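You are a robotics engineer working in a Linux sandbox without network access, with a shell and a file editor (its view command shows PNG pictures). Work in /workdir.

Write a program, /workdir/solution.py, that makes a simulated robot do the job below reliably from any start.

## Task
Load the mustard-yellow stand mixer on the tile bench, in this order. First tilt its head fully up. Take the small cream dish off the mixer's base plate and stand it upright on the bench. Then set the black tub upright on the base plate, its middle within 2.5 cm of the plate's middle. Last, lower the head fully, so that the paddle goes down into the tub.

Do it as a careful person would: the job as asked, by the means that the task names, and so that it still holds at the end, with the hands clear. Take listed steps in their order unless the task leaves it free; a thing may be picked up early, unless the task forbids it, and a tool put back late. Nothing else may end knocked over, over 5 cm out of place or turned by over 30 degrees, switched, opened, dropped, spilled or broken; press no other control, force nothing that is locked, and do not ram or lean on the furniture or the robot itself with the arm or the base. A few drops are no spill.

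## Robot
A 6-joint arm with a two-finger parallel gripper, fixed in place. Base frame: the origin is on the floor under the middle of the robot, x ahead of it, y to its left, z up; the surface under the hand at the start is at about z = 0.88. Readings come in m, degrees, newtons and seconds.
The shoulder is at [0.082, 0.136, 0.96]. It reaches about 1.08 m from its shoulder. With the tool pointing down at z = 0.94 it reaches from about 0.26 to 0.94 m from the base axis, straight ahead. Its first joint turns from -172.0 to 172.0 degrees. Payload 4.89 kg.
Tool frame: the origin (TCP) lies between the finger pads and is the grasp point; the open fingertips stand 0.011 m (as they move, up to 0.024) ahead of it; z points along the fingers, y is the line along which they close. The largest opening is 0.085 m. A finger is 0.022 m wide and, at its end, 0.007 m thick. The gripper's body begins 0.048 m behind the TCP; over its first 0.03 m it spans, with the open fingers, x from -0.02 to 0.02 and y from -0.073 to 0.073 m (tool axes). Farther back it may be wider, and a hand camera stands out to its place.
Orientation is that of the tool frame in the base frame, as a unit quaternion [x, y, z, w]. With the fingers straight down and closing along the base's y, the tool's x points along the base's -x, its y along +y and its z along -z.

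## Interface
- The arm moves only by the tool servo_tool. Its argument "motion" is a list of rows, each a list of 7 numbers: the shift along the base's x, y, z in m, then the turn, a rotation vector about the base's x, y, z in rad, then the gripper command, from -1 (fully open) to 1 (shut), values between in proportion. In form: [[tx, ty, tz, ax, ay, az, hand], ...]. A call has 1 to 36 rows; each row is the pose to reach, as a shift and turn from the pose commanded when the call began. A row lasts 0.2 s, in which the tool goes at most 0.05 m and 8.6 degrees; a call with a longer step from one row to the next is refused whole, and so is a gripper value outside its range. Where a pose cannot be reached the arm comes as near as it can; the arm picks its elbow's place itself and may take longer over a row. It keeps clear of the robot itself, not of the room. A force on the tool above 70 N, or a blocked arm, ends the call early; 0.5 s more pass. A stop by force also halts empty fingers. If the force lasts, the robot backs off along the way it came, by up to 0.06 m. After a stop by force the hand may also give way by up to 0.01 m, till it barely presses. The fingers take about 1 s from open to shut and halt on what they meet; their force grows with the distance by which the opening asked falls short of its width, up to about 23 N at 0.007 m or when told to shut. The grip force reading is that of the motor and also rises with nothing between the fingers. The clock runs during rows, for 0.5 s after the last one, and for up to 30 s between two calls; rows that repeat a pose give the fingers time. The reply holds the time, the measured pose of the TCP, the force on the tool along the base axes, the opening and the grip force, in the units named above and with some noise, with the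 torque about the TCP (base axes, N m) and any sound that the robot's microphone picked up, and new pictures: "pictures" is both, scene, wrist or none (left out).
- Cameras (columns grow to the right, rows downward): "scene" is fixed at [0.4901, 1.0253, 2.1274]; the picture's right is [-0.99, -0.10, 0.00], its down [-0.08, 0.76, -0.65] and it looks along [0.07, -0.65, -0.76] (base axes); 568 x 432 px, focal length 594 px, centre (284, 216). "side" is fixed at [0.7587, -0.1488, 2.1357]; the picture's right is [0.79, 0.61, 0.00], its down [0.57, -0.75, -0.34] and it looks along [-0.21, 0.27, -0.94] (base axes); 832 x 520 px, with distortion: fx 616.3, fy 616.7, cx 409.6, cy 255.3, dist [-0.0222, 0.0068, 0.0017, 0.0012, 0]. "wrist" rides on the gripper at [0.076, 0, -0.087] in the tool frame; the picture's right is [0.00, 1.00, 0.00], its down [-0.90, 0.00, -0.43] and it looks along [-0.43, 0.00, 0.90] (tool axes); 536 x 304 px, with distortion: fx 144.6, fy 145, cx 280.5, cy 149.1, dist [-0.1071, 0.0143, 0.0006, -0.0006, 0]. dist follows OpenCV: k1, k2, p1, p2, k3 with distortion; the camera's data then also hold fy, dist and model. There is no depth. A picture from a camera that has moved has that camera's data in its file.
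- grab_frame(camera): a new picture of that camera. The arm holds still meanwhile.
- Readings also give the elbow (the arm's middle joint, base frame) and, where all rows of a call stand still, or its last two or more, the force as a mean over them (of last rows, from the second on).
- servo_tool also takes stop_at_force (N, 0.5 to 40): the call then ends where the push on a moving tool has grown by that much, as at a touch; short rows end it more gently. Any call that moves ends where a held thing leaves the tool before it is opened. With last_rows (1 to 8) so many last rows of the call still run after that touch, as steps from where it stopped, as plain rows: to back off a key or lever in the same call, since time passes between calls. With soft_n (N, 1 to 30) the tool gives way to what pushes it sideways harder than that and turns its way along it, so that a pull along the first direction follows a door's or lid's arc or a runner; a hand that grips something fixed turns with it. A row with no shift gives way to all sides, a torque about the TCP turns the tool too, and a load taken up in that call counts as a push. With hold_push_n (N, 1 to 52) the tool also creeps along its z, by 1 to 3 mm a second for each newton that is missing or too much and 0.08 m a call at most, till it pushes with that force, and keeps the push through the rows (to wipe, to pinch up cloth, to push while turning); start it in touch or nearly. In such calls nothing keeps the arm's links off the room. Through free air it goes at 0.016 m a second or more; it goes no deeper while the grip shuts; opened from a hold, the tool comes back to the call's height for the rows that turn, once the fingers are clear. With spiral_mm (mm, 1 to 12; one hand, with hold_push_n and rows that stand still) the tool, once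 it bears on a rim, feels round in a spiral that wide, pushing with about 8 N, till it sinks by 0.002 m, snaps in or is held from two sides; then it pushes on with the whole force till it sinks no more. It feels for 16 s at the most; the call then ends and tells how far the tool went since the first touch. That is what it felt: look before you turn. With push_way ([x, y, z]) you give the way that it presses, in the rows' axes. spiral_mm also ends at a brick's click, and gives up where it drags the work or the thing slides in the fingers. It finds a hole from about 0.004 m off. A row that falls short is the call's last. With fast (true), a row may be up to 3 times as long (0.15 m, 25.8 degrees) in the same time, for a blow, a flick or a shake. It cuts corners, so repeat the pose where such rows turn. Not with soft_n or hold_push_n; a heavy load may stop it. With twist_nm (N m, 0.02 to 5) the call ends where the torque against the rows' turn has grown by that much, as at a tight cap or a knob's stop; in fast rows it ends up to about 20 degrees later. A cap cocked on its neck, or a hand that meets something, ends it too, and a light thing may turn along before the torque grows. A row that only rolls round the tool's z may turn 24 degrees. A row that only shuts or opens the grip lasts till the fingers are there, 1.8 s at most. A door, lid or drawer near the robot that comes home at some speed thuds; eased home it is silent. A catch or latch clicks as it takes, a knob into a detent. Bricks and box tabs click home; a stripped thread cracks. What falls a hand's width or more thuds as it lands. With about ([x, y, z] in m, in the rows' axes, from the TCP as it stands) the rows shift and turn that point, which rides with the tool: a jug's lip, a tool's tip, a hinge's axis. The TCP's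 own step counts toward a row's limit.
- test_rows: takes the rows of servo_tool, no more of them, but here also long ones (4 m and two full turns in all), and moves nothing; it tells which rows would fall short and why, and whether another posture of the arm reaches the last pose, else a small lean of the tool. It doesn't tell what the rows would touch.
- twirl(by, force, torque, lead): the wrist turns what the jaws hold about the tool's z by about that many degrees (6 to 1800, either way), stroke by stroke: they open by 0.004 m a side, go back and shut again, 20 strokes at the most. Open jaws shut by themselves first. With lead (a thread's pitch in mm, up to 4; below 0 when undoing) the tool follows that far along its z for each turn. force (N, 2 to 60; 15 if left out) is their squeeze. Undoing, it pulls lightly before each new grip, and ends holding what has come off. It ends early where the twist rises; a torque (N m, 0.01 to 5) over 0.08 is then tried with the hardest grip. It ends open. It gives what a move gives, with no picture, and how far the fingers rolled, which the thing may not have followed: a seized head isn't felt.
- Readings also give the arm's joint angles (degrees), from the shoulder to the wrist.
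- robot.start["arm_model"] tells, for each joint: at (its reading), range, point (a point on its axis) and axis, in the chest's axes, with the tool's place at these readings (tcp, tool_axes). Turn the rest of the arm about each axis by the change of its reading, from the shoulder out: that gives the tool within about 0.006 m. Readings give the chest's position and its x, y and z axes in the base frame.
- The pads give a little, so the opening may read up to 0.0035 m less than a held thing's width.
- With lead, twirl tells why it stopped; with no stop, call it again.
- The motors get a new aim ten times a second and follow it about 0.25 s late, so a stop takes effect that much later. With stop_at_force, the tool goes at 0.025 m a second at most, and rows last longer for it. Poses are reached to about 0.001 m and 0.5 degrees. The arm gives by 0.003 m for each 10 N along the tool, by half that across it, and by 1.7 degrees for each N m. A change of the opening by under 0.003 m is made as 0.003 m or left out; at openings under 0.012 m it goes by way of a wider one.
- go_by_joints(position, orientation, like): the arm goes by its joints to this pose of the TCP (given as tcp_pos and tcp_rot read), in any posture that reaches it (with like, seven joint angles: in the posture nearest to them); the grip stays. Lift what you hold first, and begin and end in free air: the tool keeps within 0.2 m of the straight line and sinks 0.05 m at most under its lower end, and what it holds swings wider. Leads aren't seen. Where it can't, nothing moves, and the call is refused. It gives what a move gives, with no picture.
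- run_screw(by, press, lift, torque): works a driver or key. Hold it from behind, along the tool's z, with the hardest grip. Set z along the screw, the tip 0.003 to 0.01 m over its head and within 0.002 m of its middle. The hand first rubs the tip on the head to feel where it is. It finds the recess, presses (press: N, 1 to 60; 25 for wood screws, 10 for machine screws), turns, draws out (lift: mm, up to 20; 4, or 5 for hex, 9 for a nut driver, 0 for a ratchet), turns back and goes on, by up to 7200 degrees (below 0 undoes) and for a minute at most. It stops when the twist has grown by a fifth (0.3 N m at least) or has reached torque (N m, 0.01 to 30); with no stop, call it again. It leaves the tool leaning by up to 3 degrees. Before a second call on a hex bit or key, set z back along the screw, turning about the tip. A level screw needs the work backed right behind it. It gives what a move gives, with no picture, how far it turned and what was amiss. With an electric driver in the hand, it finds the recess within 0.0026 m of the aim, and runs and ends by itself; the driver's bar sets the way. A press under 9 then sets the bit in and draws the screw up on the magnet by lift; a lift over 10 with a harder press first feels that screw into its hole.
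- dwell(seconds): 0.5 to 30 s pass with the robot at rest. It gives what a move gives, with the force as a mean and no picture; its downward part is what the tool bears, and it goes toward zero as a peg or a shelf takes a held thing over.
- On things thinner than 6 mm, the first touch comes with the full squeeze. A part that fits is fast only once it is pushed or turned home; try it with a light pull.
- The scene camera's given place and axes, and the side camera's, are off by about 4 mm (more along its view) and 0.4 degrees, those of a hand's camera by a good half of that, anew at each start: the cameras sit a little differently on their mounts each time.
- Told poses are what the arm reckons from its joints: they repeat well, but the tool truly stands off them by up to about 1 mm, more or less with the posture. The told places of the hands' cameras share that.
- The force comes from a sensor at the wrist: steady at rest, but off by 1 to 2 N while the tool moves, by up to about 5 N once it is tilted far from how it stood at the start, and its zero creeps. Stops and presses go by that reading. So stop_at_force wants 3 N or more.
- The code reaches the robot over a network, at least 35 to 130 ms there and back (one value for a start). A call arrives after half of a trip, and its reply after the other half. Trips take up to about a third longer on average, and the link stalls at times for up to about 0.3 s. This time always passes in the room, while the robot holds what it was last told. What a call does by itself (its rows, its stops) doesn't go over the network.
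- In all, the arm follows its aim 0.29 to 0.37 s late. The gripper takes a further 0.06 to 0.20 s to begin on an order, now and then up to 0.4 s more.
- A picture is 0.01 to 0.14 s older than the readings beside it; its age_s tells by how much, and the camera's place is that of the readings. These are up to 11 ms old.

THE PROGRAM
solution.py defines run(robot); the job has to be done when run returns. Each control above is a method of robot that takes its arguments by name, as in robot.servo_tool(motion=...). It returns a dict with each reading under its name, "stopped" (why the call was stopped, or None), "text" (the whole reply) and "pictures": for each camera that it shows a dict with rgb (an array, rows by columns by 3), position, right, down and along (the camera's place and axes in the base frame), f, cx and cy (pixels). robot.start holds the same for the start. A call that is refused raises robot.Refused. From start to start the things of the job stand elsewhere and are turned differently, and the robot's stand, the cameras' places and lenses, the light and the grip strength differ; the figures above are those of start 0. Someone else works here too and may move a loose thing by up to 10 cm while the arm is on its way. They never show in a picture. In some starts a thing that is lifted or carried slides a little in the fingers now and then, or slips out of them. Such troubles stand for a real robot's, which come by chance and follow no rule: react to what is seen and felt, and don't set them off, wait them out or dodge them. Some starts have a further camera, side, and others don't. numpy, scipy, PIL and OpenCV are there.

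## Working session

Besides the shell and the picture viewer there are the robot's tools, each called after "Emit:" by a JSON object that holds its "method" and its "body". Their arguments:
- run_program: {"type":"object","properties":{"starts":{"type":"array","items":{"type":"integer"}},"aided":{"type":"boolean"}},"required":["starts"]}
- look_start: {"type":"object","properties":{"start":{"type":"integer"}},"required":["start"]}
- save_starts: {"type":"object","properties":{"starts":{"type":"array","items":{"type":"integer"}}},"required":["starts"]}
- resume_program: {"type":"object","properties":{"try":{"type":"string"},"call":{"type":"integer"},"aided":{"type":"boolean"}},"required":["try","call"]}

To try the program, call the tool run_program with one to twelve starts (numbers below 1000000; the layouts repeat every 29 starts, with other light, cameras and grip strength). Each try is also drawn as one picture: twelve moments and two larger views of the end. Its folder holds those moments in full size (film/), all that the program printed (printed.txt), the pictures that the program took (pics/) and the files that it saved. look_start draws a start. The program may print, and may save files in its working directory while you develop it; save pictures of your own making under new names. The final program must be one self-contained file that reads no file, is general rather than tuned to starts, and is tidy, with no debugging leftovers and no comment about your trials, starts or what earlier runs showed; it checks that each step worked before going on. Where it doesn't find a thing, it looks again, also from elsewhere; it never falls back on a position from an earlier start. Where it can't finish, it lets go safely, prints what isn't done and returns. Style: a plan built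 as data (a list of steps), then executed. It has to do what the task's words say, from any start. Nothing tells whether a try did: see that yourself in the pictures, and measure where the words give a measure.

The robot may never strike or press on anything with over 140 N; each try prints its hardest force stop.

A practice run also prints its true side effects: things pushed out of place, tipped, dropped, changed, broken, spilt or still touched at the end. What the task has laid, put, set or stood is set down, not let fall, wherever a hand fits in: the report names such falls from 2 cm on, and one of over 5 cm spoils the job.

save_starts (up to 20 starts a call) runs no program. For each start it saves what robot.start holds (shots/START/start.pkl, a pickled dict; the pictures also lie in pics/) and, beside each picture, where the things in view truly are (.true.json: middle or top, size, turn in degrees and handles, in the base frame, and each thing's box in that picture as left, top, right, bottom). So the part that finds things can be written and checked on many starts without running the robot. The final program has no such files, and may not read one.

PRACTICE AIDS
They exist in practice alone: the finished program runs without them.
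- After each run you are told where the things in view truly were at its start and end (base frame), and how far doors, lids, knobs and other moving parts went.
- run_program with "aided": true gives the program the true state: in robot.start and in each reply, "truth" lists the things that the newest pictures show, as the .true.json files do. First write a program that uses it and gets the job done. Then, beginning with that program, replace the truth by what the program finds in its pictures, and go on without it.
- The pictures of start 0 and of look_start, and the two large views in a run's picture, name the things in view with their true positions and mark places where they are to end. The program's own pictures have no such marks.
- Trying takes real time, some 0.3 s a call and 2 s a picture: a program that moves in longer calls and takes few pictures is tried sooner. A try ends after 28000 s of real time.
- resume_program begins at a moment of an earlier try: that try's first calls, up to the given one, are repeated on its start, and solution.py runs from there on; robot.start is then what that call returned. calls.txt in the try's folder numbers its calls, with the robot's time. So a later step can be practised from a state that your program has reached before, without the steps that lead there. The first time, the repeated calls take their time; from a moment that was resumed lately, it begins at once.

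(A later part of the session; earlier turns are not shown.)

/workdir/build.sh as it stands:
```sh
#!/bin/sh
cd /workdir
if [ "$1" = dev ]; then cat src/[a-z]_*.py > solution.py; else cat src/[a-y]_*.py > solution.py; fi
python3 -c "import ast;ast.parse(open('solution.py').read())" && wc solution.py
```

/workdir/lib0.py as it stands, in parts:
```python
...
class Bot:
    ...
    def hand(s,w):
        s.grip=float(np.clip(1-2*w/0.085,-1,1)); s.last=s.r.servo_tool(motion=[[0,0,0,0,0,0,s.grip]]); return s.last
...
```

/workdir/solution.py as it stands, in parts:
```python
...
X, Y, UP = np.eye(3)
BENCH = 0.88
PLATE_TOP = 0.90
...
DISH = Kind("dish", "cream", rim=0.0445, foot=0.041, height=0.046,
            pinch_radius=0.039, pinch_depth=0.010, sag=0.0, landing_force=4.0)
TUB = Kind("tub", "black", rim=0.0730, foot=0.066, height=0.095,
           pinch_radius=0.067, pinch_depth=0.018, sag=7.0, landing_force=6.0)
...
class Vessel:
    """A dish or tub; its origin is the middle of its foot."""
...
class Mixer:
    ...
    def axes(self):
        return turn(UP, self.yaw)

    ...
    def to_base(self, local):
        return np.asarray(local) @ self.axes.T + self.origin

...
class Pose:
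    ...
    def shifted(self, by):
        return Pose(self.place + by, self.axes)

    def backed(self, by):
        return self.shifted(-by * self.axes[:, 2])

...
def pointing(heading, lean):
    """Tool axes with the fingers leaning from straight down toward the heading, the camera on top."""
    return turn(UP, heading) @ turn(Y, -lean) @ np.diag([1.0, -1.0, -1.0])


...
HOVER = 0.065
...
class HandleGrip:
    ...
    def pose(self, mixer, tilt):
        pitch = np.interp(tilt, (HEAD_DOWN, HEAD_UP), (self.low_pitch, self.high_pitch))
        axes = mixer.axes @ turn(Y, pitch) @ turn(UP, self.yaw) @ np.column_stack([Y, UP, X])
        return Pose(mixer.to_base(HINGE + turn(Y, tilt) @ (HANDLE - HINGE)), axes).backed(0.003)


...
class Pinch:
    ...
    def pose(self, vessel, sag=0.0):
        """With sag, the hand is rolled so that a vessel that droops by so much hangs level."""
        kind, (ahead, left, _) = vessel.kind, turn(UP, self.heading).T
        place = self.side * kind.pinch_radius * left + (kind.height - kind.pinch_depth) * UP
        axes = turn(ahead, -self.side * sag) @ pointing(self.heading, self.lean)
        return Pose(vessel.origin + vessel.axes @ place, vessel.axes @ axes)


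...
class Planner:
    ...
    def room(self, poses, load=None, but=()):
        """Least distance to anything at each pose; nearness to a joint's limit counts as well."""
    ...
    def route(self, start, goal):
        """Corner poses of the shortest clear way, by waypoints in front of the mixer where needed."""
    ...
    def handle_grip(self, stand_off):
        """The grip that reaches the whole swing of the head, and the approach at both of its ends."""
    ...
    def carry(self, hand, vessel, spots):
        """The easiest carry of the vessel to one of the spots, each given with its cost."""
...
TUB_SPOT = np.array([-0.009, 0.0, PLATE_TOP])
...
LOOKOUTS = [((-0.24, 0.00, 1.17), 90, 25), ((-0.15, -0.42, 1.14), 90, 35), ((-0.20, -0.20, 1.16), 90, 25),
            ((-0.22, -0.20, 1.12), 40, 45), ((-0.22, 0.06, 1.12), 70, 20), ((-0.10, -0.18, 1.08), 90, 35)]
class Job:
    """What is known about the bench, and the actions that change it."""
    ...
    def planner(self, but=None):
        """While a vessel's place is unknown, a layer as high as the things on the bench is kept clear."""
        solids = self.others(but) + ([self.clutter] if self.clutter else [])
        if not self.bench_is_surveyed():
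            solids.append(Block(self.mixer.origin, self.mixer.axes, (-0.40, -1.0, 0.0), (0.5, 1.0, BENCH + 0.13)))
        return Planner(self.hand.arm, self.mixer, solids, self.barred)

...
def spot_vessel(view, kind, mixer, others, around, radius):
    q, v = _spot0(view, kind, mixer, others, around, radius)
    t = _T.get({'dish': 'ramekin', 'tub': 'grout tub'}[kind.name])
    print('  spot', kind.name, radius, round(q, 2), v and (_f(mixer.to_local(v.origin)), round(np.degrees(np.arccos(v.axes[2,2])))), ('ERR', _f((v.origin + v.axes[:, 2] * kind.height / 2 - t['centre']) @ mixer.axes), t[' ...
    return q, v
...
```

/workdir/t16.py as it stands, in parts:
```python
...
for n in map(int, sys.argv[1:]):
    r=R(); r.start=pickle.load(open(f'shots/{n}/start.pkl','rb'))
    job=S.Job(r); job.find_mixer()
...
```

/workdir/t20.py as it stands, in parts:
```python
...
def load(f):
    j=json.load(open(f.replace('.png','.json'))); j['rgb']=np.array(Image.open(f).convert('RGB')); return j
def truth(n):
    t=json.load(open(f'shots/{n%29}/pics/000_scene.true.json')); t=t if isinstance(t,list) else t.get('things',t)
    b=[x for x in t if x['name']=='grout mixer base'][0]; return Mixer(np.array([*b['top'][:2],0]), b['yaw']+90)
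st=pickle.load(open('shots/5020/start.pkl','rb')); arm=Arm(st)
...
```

```bash
cd /workdir; ./build.sh; cat > t21.py <<'EOF'
import pickle, sys, json, numpy as np
exec(open(sys.argv[1]).read())
class R: pass
def things(n):
    T={}
    for c in ('scene','side','wrist'):
        try: t=json.load(open(f'shots/{n}/pics/000_{c}.true.json'))
        except FileNotFoundError: continue
        for x in (t if isinstance(t,list) else t.get('things',t)): T[x['name']]=x
    return T
for n in range(29):
    r=R(); r.start=pickle.load(open(f'shots/{n}/start.pkl','rb')); T=things(n)
    job=Job(r); b=T['grout mixer base']; job.mixer=Mixer(np.array([*b['top'][:2],0]), b['yaw']+90)
    out=[n]
    try:
        P=job.planner(); out.append(round(float(P.room([job.hand.aim])[0]),3))
        g=P.handle_grip(0.1); out.append((g.low_pitch,g.high_pitch,g.yaw))
        a=g.pose(job.mixer,0).backed(0.1); out.append(len(P.route(job.hand.aim,a)))
        job.mixer=replace(job.mixer,tilt=65); a=g.pose(job.mixer,65).backed(0.1); lk=''
        for place,h,l in LOOKOUTS:
            b=Pose(job.mixer.to_base(place),job.mixer.axes@pointing(h,l))
            try: lk+=str(len(job.planner().route(a,b))); a=b
            except Trouble: lk+='x'
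        out.append(lk)
        job.vessels={TUB:Vessel(TUB,np.array([*T['grout tub']['centre'][:2],BENCH]),np.eye(3)),DISH:Vessel(DISH,job.mixer.to_base([0,0,PLATE_TOP]),np.eye(3))}
        job.vessels[DISH]=Vessel(DISH,job.mixer.to_base([0.05,-0.2,BENCH]),np.eye(3))
        c=job.planner(TUB).carry(a,job.vessels[TUB],[(0,job.mixer.to_base(TUB_SPOT))])
        out.append((round(c.pinch.heading-job.mixer.yaw),c.pinch.lean,c.pinch.side,round(c.last_heading-job.mixer.yaw),c.lift,c.bend))
        out.append(len(job.planner().route(a,c.pinch.pose(job.vessels[TUB]).shifted(HOVER*UP))))
    except Trouble as t: out.append('TROUBLE '+str(t))
    print(*out)
EOF
python3 t21.py solution.py > /tmp/new.txt; python3 t21.py final_v2.py > /tmp/old.txt; cat /tmp/new.txt; echo; diff /tmp/old.txt /tmp/new.txt | grep '^<'; python3 -m pyflakes solution.py 2>&1 | head; awk 'length>120 {print FNR": "length}' solution.py
```

```text
 1126  6609 55776 solution.py
0 0.102 (20, 40, 0) 1 111111 (45, 34, -1, 45, 0.02, 0) 1
1 0.102 (20, 40, 0) 1 111111 (45, 34, -1, 45, 0.02, 0) 1
2 0.103 (20, 35, 0) 1 111111 (60, 34, -1, 45, 0.02, 0) 1
3 0.102 (20, 40, 0) 1 111111 (60, 45, -1, 45, 0.02, 0) 2
4 0.108 (20, 40, 0) 1 111111 (60, 34, -1, 45, 0.02, 0) 1
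5 0.108 (20, 40, 0) 1 111111 (60, 34, -1, 45, 0.02, 0) 1
6 0.102 (20, 40, 0) 1 111111 (45, 34, -1, 45, 0.02, 0) 2
7 0.114 (20, 35, 0) 1 111111 (45, 34, -1, 45, 0.02, 0) 1
8 0.107 (20, 10, 10) 1 111111 (75, 45, -1, 60, 0.02, 0) 1
9 0.102 (20, 30, 0) 1 111111 (45, 34, -1, 45, 0.02, 0) 1
10 0.061 (20, 40, 0) 1 111111 (60, 34, -1, 45, 0.02, 0) 1
11 0.103 (20, 35, 0) 1 111111 (75, 34, -1, 45, 0.02, 0) 1
12 0.104 (20, 40, 0) 1 111111 (45, 34, -1, 45, 0.02, 0) 1
13 0.105 (20, 30, 0) 1 111111 (75, 34, -1, 45, 0.02, 0) 1
14 0.105 (20, 35, 0) 2 111111 (75, 45, -1, 60, 0.02, 0) 1
15 0.052 (20, 35, 0) 1 111111 (75, 34, -1, 45, 0.02, 0) 1
16 0.055 (20, 20, 0) 2 111111 (60, 34, -1, 45, 0.02, -0.05) 2
17 0.107 (20, 40, 0) 1 111111 (45, 34, -1, 45, 0.02, 0) 1
18 0.104 (20, 15, 10) 1 111111 (60, 34, -1, 45, 0.02, -0.05) 2
19 0.103 (20, 40, 0) 1 111111 (45, 34, -1, 45, 0.02, 0) 1
20 0.102 (20, 15, 10) 1 111111 (90, 34, 1, 90, 0.02, 0) 1
21 0.105 (20, 40, 0) 1 111111 (45, 34, -1, 45, 0.02, 0) 1
22 0.108 (20, 40, 0) 1 111111 (60, 45, -1, 45, 0.02, 0) 1
23 0.106 (20, 40, 0) 1 111111 (45, 34, -1, 45, 0.02, 0) 1
24 0.055 (20, 20, 0) 2 111111 (60, 34, -1, 45, 0.02, 0) 2
25 0.107 (20, 40, 0) 1 111111 (45, 34, -1, 45, 0.02, 0) 1
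26 0.108 (20, 30, 0) 1 111111 (45, 34, -1, 45, 0.02, 0) 1
27 0.054 (20, 35, 0) 1 111111 (60, 34, -1, 45, 0.02, 0) 1
28 0.11 (20, 30, 0) 1 111111 (60, 34, -1, 45, 0.02, 0) 1

< 0 0.137 (20, 40, 0) 1 111111 (45, 34, -1, 45, 0.02, 0) 1
< 1 0.138 (20, 40, 0) 1 111111 (45, 34, -1, 45, 0.02, 0) 1
< 2 0.142 (20, 35, 0) 1 111111 (60, 34, -1, 45, 0.02, 0) 1
< 3 0.139 (20, 40, 0) 1 111111 (60, 45, -1, 45, 0.02, 0) 2
< 4 0.148 (20, 40, 0) 1 111111 (60, 34, -1, 45, 0.02, 0) 1
< 5 0.149 (20, 40, 0) 1 111111 (60, 34, -1, 45, 0.02, 0) 1
< 6 0.138 (20, 40, 0) 1 111111 (45, 34, -1, 45, 0.02, 0) 2
< 7 0.156 (20, 35, 0) 1 111111 (45, 34, -1, 45, 0.02, 0) 1
< 8 0.147 (20, 10, 10) 1 111111 (75, 45, -1, 60, 0.02, 0) 1
< 9 0.138 (20, 30, 0) 1 111111 (45, 34, -1, 45, 0.02, 0) 1
< 10 0.081 (20, 40, 0) 1 111111 (60, 34, -1, 45, 0.02, 0) 1
< 11 0.142 (20, 35, 0) 1 111111 (75, 34, -1, 45, 0.02, 0) 1
< 12 0.144 (20, 40, 0) 1 111111 (45, 34, -1, 45, 0.02, 0) 1
< 13 0.139 (20, 30, 0) 1 111111 (75, 34, -1, 45, 0.02, 0) 1
< 14 0.105 (20, 35, 0) 1 111111 (75, 45, -1, 60, 0.02, 0) 1
< 15 0.076 (20, 35, 0) 1 111111 (75, 34, -1, 45, 0.02, 0) 1
< 16 0.077 (20, 20, 0) 2 111111 (60, 34, -1, 45, 0.02, -0.05) 2
< 17 0.147 (20, 40, 0) 1 111111 (45, 34, -1, 45, 0.02, 0) 1
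< 18 0.138 (20, 15, 10) 1 111111 (60, 34, -1, 45, 0.02, -0.05) 2
< 19 0.138 (20, 40, 0) 1 111111 (45, 34, -1, 45, 0.02, 0) 1
< 20 0.139 (20, 15, 10) 1 111111 (90, 34, 1, 90, 0.02, 0) 1
< 21 0.145 (20, 40, 0) 1 111111 (45, 34, -1, 45, 0.02, 0) 1
< 22 0.149 (20, 40, 0) 1 111111 (60, 45, -1, 45, 0.02, 0) 1
< 23 0.146 (20, 40, 0) 1 111111 (45, 34, -1, 45, 0.02, 0) 1
< 24 0.077 (20, 20, 0) 2 111111 (60, 34, -1, 45, 0.02, 0) 2
< 25 0.147 (20, 40, 0) 1 111111 (45, 34, -1, 45, 0.02, 0) 1
< 26 0.149 (20, 30, 0) 1 111111 (45, 34, -1, 45, 0.02, 0) 1
< 27 0.077 (20, 35, 0) 1 111111 (60, 34, -1, 45, 0.02, 0) 1
< 28 0.151 (20, 30, 0) 1 111111 (60, 34, -1, 45, 0.02, 0) 1
python3.13: No module named pyflakes
```

```bash
cd /workdir; cp solution.py final_v3.py; grep -c "development shim" solution.py
```

```text
0
```

Emit:
{"method": "run_program", "body": {"starts": [8716,8724,8703,8714,8708,8710,8715,8727,8720,8718]}}

```text
start 8716: the program ran to its end; ended at 178 s after 103 calls; force stops 0; side effects: none; picture: runs/019_start8716/film.png
truly, at the start (base frame, m): grout mixer head middle [0.338, 0.804, 1.175], turned to -0.0 degrees (shut 0.0, open 65.0); ramekin middle [0.297, 0.764, 0.923], turned -135.0 degrees; tile bench top top [0.587, 0.403, 0.88], turned -45.0 degrees; grout tub middle [0.028, 0.747, 0.928], turned -157.0 degrees; grout mixer base top [0.297, 0.764, 0.9], turned -45.0 degrees; scoring carriage middle [0.605, 0.173, 1.011], slid to 0.0 (shut 0.0, open 0.3); marked green tile middle [0.396, 0.24, 0.884], turned -45.0 degrees
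truly, at the end (base frame, m): grout mixer head middle [0.338, 0.804, 1.175], turned to -0.0 degrees (shut 0.0, open 65.0); ramekin middle [0.255, 0.538, 0.903], turned -130.0 degrees; tile bench top top [0.587, 0.403, 0.88], turned -45.0 degrees; grout tub middle [0.291, 0.758, 0.948], turned 174.0 degrees; grout mixer base top [0.297, 0.764, 0.9], turned -45.0 degrees; mixing paddle middle [0.297, 0.764, 1.011], turned to -0.0 degrees (shut 0.0, open 360.0); water measuring cup middle [0.12, 0.545, 0.935], turned -135.0 degrees; grout mixer switch middle [0.444, 0.843, 1.024], turned to -0.0 degrees (shut 0.0, open 48.0); grout sponge middle [0.453, 0.523, 0.903]
truly, parts that move: grout mixer head turns from 0 (shut) to 65 (open) degrees: -0 at the start, -0 to 65 on the way, -0 at the end; scoring carriage slides from 0 (shut) to 300 (open) mm: 0 at the start, 0 to 0 on the way, 0 at the end; mixing paddle turns from 0 (shut) to 360 (open) degrees: -0 at the start, -0 to -0 on the way, -0 at the end; grout mixer switch turns from 0 (shut) to 48 (open) degrees: -0 at the start, -0 to -0 on the way, -0 at the end; vice jaw slides from 0 (shut) to 80 (open) mm: -0 at the start, -0 to -0 on the way, -0 at the end
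The mixer is loaded.

start 8724: the program ran to its end; ended at 169 s after 94 calls; force stops 0; side effects: none; picture: runs/019_start8724/film.png
truly, at the start (base frame, m): grout mixer head middle [0.338, 0.804, 1.175], turned to -0.0 degrees (shut 0.0, open 65.0); ramekin middle [0.297, 0.764, 0.923], turned -135.0 degrees; tile bench top top [0.587, 0.403, 0.88], turned -45.0 degrees; grout tub middle [0.05, 0.709, 0.928], turned 63.0 degrees; grout mixer base top [0.297, 0.764, 0.9], turned -45.0 degrees; scoring carriage middle [0.605, 0.173, 1.011], slid to 0.0 (shut 0.0, open 0.3); marked green tile middle [0.396, 0.24, 0.884], turned -45.0 degrees
truly, at the end (base frame, m): grout mixer head middle [0.338, 0.804, 1.175], turned to -0.0 degrees (shut 0.0, open 65.0); ramekin middle [0.491, 0.676, 0.903], turned -140.0 degrees; tile bench top top [0.587, 0.403, 0.88], turned -45.0 degrees; grout tub middle [0.289, 0.759, 0.948], turned 48.0 degrees; grout mixer base top [0.297, 0.764, 0.9], turned -45.0 degrees; mixing paddle middle [0.297, 0.764, 1.011], turned to -0.0 degrees (shut 0.0, open 360.0); water measuring cup middle [0.174, 0.491, 0.935], turned -135.0 degrees; grout mixer switch middle [0.444, 0.843, 1.024], turned to -0.0 degrees (shut 0.0, open 48.0); grout sponge middle [0.453, 0.523, 0.903]
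truly, parts that move: grout mixer head turns from 0 (shut) to 65 (open) degrees: -0 at the start, -0 to 65 on the way, -0 at the end; scoring carriage slides from 0 (shut) to 300 (open) mm: 0 at the start, 0 to 0 on the way, 0 at the end; mixing paddle turns from 0 (shut) to 360 (open) degrees: -0 at the start, -0 to -0 on the way, -0 at the end; grout mixer switch turns from 0 (shut) to 48 (open) degrees: -0 at the start, -0 to -0 on the way, -0 at the end; kitchen scale tare button slides from 0 (shut) to 2 (open) mm: -0 at the start, -0 to -0 on the way, -0 at the end
The mixer is loaded.

start 8703: the program ran to its end; ended at 170 s after 99 calls; force stops 0; side effects: none; picture: runs/019_start8703/film.png
truly, at the start (base frame, m): grout mixer head middle [0.758, 0.33, 1.175], turned to -0.0 degrees (shut 0.0, open 65.0); ramekin middle [0.7, 0.33, 0.923], turned 180.0 degrees; tile bench top top [0.65, -0.13, 0.88], turned -90.0 degrees; grout tub middle [0.512, 0.505, 0.928], turned 8.0 degrees; water measuring cup middle [0.42, 0.239, 0.935], turned 180.0 degrees; wall tile middle [0.82, 0.004, 1.364], turned -91.0 degrees; wall tile middle [0.821, 0.004, 1.372], turned -90.0 degrees; grout sponge middle [0.64, 0.05, 0.903]; wall tile middle [0.819, 0.003, 1.38], turned -89.0 degrees; wall tile middle [0.821, 0.002, 1.388], turned -89.0 degrees; wall tile middle [0.82, 0.002, 1.396], turned -89.0 degrees; mixing paddle middle [0.7, 0.33, 1.011], turned to -0.0 degrees (shut 0.0, open 360.0); marked green tile middle [0.4, -0.11, 0.884], turned -90.0 degrees; wall tile middle [0.82, -0.169, 1.364], turned -91.0 degrees; wall tile middle [0.823, -0.167, 1.372], turned -89.0 degrees; wall tile middle [0.822, -0.169, 1.38], turned -89.0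 degrees
truly, at the end (base frame, m): grout mixer head middle [0.758, 0.33, 1.175], turned to -0.0 degrees (shut 0.0, open 65.0); ramekin middle [0.489, 0.124, 0.903], turned -174.0 degrees; tile bench top top [0.65, -0.13, 0.88], turned -90.0 degrees; grout tub middle [0.696, 0.334, 0.948], turned -7.0 degrees; grout mixer base top [0.7, 0.33, 0.9], turned -90.0 degrees; mixing paddle middle [0.7, 0.33, 1.011], turned to -0.0 degrees (shut 0.0, open 360.0); water measuring cup middle [0.42, 0.239, 0.935], turned 180.0 degrees; grout mixer switch middle [0.86, 0.282, 1.024], turned to -0.0 degrees (shut 0.0, open 48.0); grout sponge middle [0.64, 0.05, 0.903]
truly, parts that move: grout mixer head turns from 0 (shut) to 65 (open) degrees: -0 at the start, -0 to 65 on the way, -0 at the end; mixing paddle turns from 0 (shut) to 360 (open) degrees: -0 at the start, -0 to -0 on the way, -0 at the end; grout mixer switch turns from 0 (shut) to 48 (open) degrees: -0 at the start, -0 to -0 on the way, -0 at the end; scoring carriage slides from 0 (shut) to 300 (open) mm: 0 at the start, 0 to 0 on the way, 0 at the end; sprung stem of the scoring wheel slides from 0 (shut) to 4 (open) mm: -0 at the start, -0 to -0 on the way, -0 at the end; kitchen scale tare button slides from 0 (shut) to 2 (open) mm: -0 at the start, -0 to -0 on the way, -0 at the end; vice jaw slides from 0 (shut) to 80 (open) mm: -0 at the start, -0 to -0 on the way, -0 at the end
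The mixer is loaded.

start 8714: the program ran to its end; ended at 163 s after 92 calls; force stops 0; side effects: none; picture: runs/019_start8714/film.png
truly, at the start (base frame, m): grout mixer head middle [0.708, 0.43, 1.175], turned to -0.0 degrees (shut 0.0, open 65.0); ramekin middle [0.65, 0.43, 0.923], turned 180.0 degrees; tile bench top top [0.6, -0.03, 0.88], turned -90.0 degrees; grout tub middle [0.424, 0.512, 0.928], turned 179.0 degrees; grout mixer base top [0.65, 0.43, 0.9], turned -90.0 degrees; wall tile middle [0.77, 0.104, 1.364], turned -91.0 degrees; wall tile middle [0.771, 0.104, 1.372], turned -90.0 degrees; wall tile middle [0.769, 0.103, 1.38], turned -89.0 degrees; wall tile middle [0.771, 0.102, 1.388], turned -89.0 degrees; wall tile middle [0.77, 0.102, 1.396], turned -89.0 degrees; grout sponge middle [0.59, 0.15, 0.903]; mixing paddle middle [0.65, 0.43, 1.011], turned to -0.0 degrees (shut 0.0, open 360.0); wall tile middle [0.77, -0.069, 1.364], turned -91.0 degrees; water measuring cup middle [0.288, 0.22, 0.935], turned 180.0 degrees; wall tile middle [0.772, -0.069, 1.38], turned -89.0 degrees; wall tile middle [0.773, -0.069, 1.388], turned -92.0 degrees
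truly, at the end (base frame, m): grout mixer head middle [0.708, 0.43, 1.175], turned to -0.0 degrees (shut 0.0, open 65.0); ramekin middle [0.478, 0.252, 0.903], turned -158.0 degrees; tile bench top top [0.6, -0.03, 0.88], turned -90.0 degrees; grout tub middle [0.641, 0.431, 0.948], turned 149.0 degrees; grout mixer base top [0.65, 0.43, 0.9], turned -90.0 degrees; mixing paddle middle [0.65, 0.43, 1.011], turned to -0.0 degrees (shut 0.0, open 360.0); water measuring cup middle [0.288, 0.22, 0.935], turned 180.0 degrees; grout sponge middle [0.59, 0.15, 0.903]
truly, parts that move: grout mixer head turns from 0 (shut) to 65 (open) degrees: -0 at the start, -0 to 65 on the way, -0 at the end; mixing paddle turns from 0 (shut) to 360 (open) degrees: -0 at the start, -0 to -0 on the way, -0 at the end; grout mixer switch turns from 0 (shut) to 48 (open) degrees: -0 at the start, -0 to -0 on the way, -0 at the end; scoring carriage slides from 0 (shut) to 300 (open) mm: 0 at the start, 0 to 0 on the way, 0 at the end
The mixer is loaded.

start 8708: the program ran to its end; ended at 160 s after 94 calls; force stops 0; side effects: none; picture: runs/019_start8708/film.png
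truly, at the start (base frame, m): grout mixer head middle [0.808, 0.48, 1.175], turned to -0.0 degrees (shut 0.0, open 65.0); ramekin middle [0.75, 0.48, 0.923], turned 180.0 degrees; tile bench top top [0.7, 0.02, 0.88], turned -90.0 degrees; grout tub middle [0.493, 0.59, 0.928], turned -28.0 degrees; grout mixer base top [0.75, 0.48, 0.9], turned -90.0 degrees; water measuring cup middle [0.422, 0.27, 0.935], turned 180.0 degrees; marked green tile middle [0.45, 0.04, 0.884], turned -90.0 degrees; grout sponge middle [0.69, 0.2, 0.903]; wall tile middle [0.87, 0.154, 1.364], turned -91.0 degrees; scoring carriage middle [0.55, -0.155, 1.011], slid to 0.0 (shut 0.0, open 0.3); wall tile middle [0.871, 0.154, 1.372], turned -90.0 degrees; wall tile middle [0.869, 0.153, 1.38], turned -89.0 degrees; wall tile middle [0.871, 0.152, 1.388], turned -89.0 degrees; wall tile middle [0.87, 0.152, 1.396], turned -89.0 degrees; wall tile middle [0.87, -0.019, 1.364], turned -91.0 degrees; wall tile middle [0.873, -0.017, 1.372], turned -89.0 degrees
truly, at the end (base frame, m): grout mixer head middle [0.808, 0.48, 1.175], turned to -0.0 degrees (shut 0.0, open 65.0); ramekin middle [0.821, 0.283, 0.903], turned 159.0 degrees; tile bench top top [0.7, 0.02, 0.88], turned -90.0 degrees; grout tub middle [0.739, 0.49, 0.948], turned -58.0 degrees; grout mixer base top [0.75, 0.48, 0.9], turned -90.0 degrees; mixing paddle middle [0.75, 0.48, 1.011], turned to -0.0 degrees (shut 0.0, open 360.0); water measuring cup middle [0.422, 0.27, 0.935], turned 180.0 degrees; grout mixer switch middle [0.91, 0.432, 1.024], turned to -0.0 degrees (shut 0.0, open 48.0); grout sponge middle [0.69, 0.2, 0.903]
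truly, parts that move: grout mixer head turns from 0 (shut) to 65 (open) degrees: -0 at the start, -0 to 65 on the way, -0 at the end; scoring carriage slides from 0 (shut) to 300 (open) mm: 0 at the start, 0 to 0 on the way, 0 at the end; mixing paddle turns from 0 (shut) to 360 (open) degrees: -0 at the start, -0 to -0 on the way, -0 at the end; grout mixer switch turns from 0 (shut) to 48 (open) degrees: -0 at the start, -0 to -0 on the way, -0 at the end; kitchen scale tare button slides from 0 (shut) to 2 (open) mm: -0 at the start, -0 to -0 on the way, -0 at the end; vice jaw slides from 0 (shut) to 80 (open) mm: -0 at the start, -0 to -0 on the way, -0 at the end
The mixer is loaded.

start 8710: the program ran to its end; ended at 166 s after 92 calls; force stops 0; side effects: none; picture: runs/019_start8710/film.png
truly, at the start (base frame, m): grout mixer head middle [0.769, -0.302, 1.175], turned to -0.0 degrees (shut 0.0, open 65.0); ramekin middle [0.728, -0.262, 0.923], turned 135.0 degrees; tile bench top top [0.368, -0.552, 0.88], turned -135.0 degrees; grout tub middle [0.565, 0.008, 0.928], turned -159.0 degrees; grout mixer base top [0.728, -0.262, 0.9], turned -135.0 degrees
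truly, at the end (base frame, m): grout mixer head middle [0.769, -0.302, 1.175], turned to -0.0 degrees (shut 0.0, open 65.0); ramekin middle [0.645, -0.463, 0.903], turned 131.0 degrees; tile bench top top [0.368, -0.552, 0.88], turned -135.0 degrees; grout tub middle [0.722, -0.256, 0.948], turned -172.0 degrees; grout mixer base top [0.728, -0.262, 0.9], turned -135.0 degrees; mixing paddle middle [0.728, -0.262, 1.011], turned to -0.0 degrees (shut 0.0, open 360.0); water measuring cup middle [0.401, -0.193, 0.935], turned 135.0 degrees; grout mixer switch middle [0.808, -0.409, 1.024], turned to -0.0 degrees (shut 0.0, open 48.0); grout sponge middle [0.488, -0.417, 0.903]
truly, parts that move: grout mixer head turns from 0 (shut) to 65 (open) degrees: -0 at the start, -0 to 65 on the way, -0 at the end; mixing paddle turns from 0 (shut) to 360 (open) degrees: -0 at the start, -0 to -0 on the way, -0 at the end; grout mixer switch turns from 0 (shut) to 48 (open) degrees: -0 at the start, -0 to -0 on the way, -0 at the end; scoring carriage slides from 0 (shut) to 300 (open) mm: 0 at the start, 0 to 0 on the way, 0 at the end; sprung stem of the scoring wheel slides from 0 (shut) to 4 (open) mm: -0 at the start, -0 to -0 on the way, -0 at the end; kitchen scale tare button slides from 0 (shut) to 2 (open) mm: -0 at the start, -0 to -0 on the way, -0 at the end
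The mixer is loaded.

start 8715: the program ran to its end; ended at 164 s after 90 calls; force stops 0; side effects: none; picture: runs/019_start8715/film.png
truly, at the start (base frame, m): grout mixer head middle [0.804, -0.267, 1.175], turned to -0.0 degrees (shut 0.0, open 65.0); ramekin middle [0.764, -0.226, 0.923], turned 135.0 degrees; tile bench top top [0.403, -0.516, 0.88], turned -135.0 degrees; grout tub middle [0.658, 0.105, 0.928], turned -121.0 degrees; grout mixer base top [0.764, -0.226, 0.9], turned -135.0 degrees
truly, at the end (base frame, m): grout mixer head middle [0.804, -0.267, 1.175], turned to -0.0 degrees (shut 0.0, open 65.0); ramekin middle [0.551, -0.106, 0.903], turned 101.0 degrees; tile bench top top [0.403, -0.516, 0.88], turned -135.0 degrees; grout tub middle [0.763, -0.218, 0.948], turned -151.0 degrees; grout mixer base top [0.764, -0.226, 0.9], turned -135.0 degrees; mixing paddle middle [0.764, -0.226, 1.011], turned to -0.0 degrees (shut 0.0, open 360.0); water measuring cup middle [0.459, -0.218, 0.935], turned 135.0 degrees; grout mixer switch middle [0.843, -0.373, 1.024], turned to -0.0 degrees (shut 0.0, open 48.0); grout sponge middle [0.523, -0.382, 0.903]
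truly, parts that move: grout mixer head turns from 0 (shut) to 65 (open) degrees: -0 at the start, -0 to 65 on the way, -0 at the end; mixing paddle turns from 0 (shut) to 360 (open) degrees: -0 at the start, -0 to -0 on the way, -0 at the end; grout mixer switch turns from 0 (shut) to 48 (open) degrees: -0 at the start, -0 to -0 on the way, -0 at the end; scoring carriage slides from 0 (shut) to 300 (open) mm: 0 at the start, 0 to 0 on the way, 0 at the end; kitchen scale tare button slides from 0 (shut) to 2 (open) mm: -0 at the start, -0 to -0 on the way, -0 at the end; vice jaw slides from 0 (shut) to 80 (open) mm: -0 at the start, -0 to -0 on the way, -0 at the end; vice screw bar turns from 0 (shut) to 200 (open) degrees: -0 at the start, -0 to -0 on the way, -0 at the end
The mixer is loaded.

start 8727: the program ran to its end; ended at 167 s after 92 calls; force stops 0; side effects: none; picture: runs/019_start8727/film.png
truly, at the start (base frame, m): grout mixer head middle [0.804, -0.267, 1.175], turned to -0.0 degrees (shut 0.0, open 65.0); ramekin middle [0.764, -0.226, 0.923], turned 135.0 degrees; tile bench top top [0.403, -0.516, 0.88], turned -135.0 degrees; grout tub middle [0.574, 0.027, 0.928], turned -149.0 degrees; grout mixer base top [0.764, -0.226, 0.9], turned -135.0 degrees; water measuring cup middle [0.356, -0.115, 0.935], turned 135.0 degrees
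truly, at the end (base frame, m): grout mixer head middle [0.804, -0.267, 1.175], turned to -0.0 degrees (shut 0.0, open 65.0); ramekin middle [0.53, -0.22, 0.903], turned 135.0 degrees; tile bench top top [0.403, -0.516, 0.88], turned -135.0 degrees; grout tub middle [0.76, -0.223, 0.948], turned -163.0 degrees; grout mixer base top [0.764, -0.226, 0.9], turned -135.0 degrees; mixing paddle middle [0.764, -0.226, 1.011], turned to -0.0 degrees (shut 0.0, open 360.0); grout mixer switch middle [0.843, -0.373, 1.024], turned to -0.0 degrees (shut 0.0, open 48.0); grout sponge middle [0.523, -0.382, 0.903]
truly, parts that move: grout mixer head turns from 0 (shut) to 65 (open) degrees: -0 at the start, -0 to 65 on the way, -0 at the end; mixing paddle turns from 0 (shut) to 360 (open) degrees: -0 at the start, -0 to -0 on the way, -0 at the end; grout mixer switch turns from 0 (shut) to 48 (open) degrees: -0 at the start, -0 to -0 on the way, -0 at the end; scoring carriage slides from 0 (shut) to 300 (open) mm: 0 at the start, 0 to 0 on the way, 0 at the end; kitchen scale tare button slides from 0 (shut) to 2 (open) mm: -0 at the start, -0 to -0 on the way, -0 at the end
The mixer is loaded.

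start 8720: the program ran to its end; ended at 160 s after 92 calls; force stops 0; side effects: none; picture: runs/019_start8720/film.png
truly, at the start (base frame, m): grout mixer head middle [0.858, 0.38, 1.175], turned to -0.0 degrees (shut 0.0, open 65.0); ramekin middle [0.8, 0.38, 0.923], turned 180.0 degrees; tile bench top top [0.75, -0.08, 0.88], turned -90.0 degrees; grout tub middle [0.683, 0.559, 0.928], turned -10.0 degrees; grout mixer base top [0.8, 0.38, 0.9], turned -90.0 degrees; water measuring cup middle [0.52, 0.332, 0.935], turned 180.0 degrees; marked green tile middle [0.5, -0.06, 0.884], turned -90.0 degrees; grout sponge middle [0.74, 0.1, 0.903]; scoring carriage middle [0.6, -0.255, 1.011], slid to 0.0 (shut 0.0, open 0.3); wall tile middle [0.92, 0.054, 1.364], turned -91.0 degrees; wall tile middle [0.921, 0.054, 1.372], turned -90.0 degrees; wall tile middle [0.919, 0.053, 1.38], turned -89.0 degrees; wall tile middle [0.921, 0.052, 1.388], turned -89.0 degrees; wall tile middle [0.92, 0.052, 1.396], turned -89.0 degrees
truly, at the end (base frame, m): grout mixer head middle [0.858, 0.38, 1.175], turned to -0.0 degrees (shut 0.0, open 65.0); ramekin middle [0.621, 0.23, 0.903], turned -179.0 degrees; tile bench top top [0.75, -0.08, 0.88], turned -90.0 degrees; grout tub middle [0.792, 0.378, 0.948], turned -11.0 degrees; grout mixer base top [0.8, 0.38, 0.9], turned -90.0 degrees; water measuring cup middle [0.52, 0.332, 0.935], turned 180.0 degrees; mixing paddle middle [0.8, 0.38, 1.011], turned to -0.0 degrees (shut 0.0, open 360.0); grout mixer switch middle [0.96, 0.332, 1.024], turned to -0.0 degrees (shut 0.0, open 48.0); grout sponge middle [0.74, 0.1, 0.903]
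truly, parts that move: grout mixer head turns from 0 (shut) to 65 (open) degrees: -0 at the start, -0 to 65 on the way, -0 at the end; scoring carriage slides from 0 (shut) to 300 (open) mm: 0 at the start, 0 to 0 on the way, 0 at the end; mixing paddle turns from 0 (shut) to 360 (open) degrees: -0 at the start, -0 to -0 on the way, -0 at the end; grout mixer switch turns from 0 (shut) to 48 (open) degrees: -0 at the start, -0 to -0 on the way, -0 at the end; kitchen scale tare button slides from 0 (shut) to 2 (open) mm: -0 at the start, -0 to -0 on the way, -0 at the end; vice jaw slides from 0 (shut) to 80 (open) mm: -0 at the start, -0 to -0 on the way, -0 at the end; vice screw bar turns from 0 (shut) to 200 (open) degrees: -0 at the start, -0 to -0 on the way, -0 at the end
The mixer is loaded.

start 8718: the program ran to its end; ended at 170 s after 93 calls; force stops 0; side effects: none; picture: runs/019_start8718/film.png
truly, at the start (base frame, m): grout mixer head middle [0.91, -0.232, 1.175], turned to -0.0 degrees (shut 0.0, open 65.0); ramekin middle [0.87, -0.191, 0.923], turned 135.0 degrees; tile bench top top [0.509, -0.481, 0.88], turned -135.0 degrees; grout tub middle [0.862, 0.04, 0.928], turned 39.0 degrees; grout mixer base top [0.87, -0.191, 0.9], turned -135.0 degrees; water measuring cup middle [0.616, -0.049, 0.935], turned 135.0 degrees
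truly, at the end (base frame, m): grout mixer head middle [0.91, -0.232, 1.175], turned to -0.0 degrees (shut 0.0, open 65.0); ramekin middle [0.637, -0.186, 0.903], turned 139.0 degrees; tile bench top top [0.509, -0.481, 0.88], turned -135.0 degrees; grout tub middle [0.865, -0.187, 0.948], turned 25.0 degrees; grout mixer base top [0.87, -0.191, 0.9], turned -135.0 degrees; mixing paddle middle [0.87, -0.191, 1.011], turned to -0.0 degrees (shut 0.0, open 360.0); water measuring cup middle [0.616, -0.049, 0.935], turned 135.0 degrees; grout mixer switch middle [0.949, -0.338, 1.024], turned to -0.0 degrees (shut 0.0, open 48.0); grout sponge middle [0.629, -0.347, 0.903]
truly, parts that move: grout mixer head turns from 0 (shut) to 65 (open) degrees: -0 at the start, -0 to 65 on the way, -0 at the end; mixing paddle turns from 0 (shut) to 360 (open) degrees: -0 at the start, -0 to -0 on the way, -0 at the end; grout mixer switch turns from 0 (shut) to 48 (open) degrees: -0 at the start, -0 to -0 on the way, -0 at the end; scoring carriage slides from 0 (shut) to 300 (open) mm: 0 at the start, 0 to 0 on the way, 0 at the end; kitchen scale tare button slides from 0 (shut) to 2 (open) mm: -0 at the start, -0 to -0 on the way, -0 at the end
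The mixer is loaded.
```

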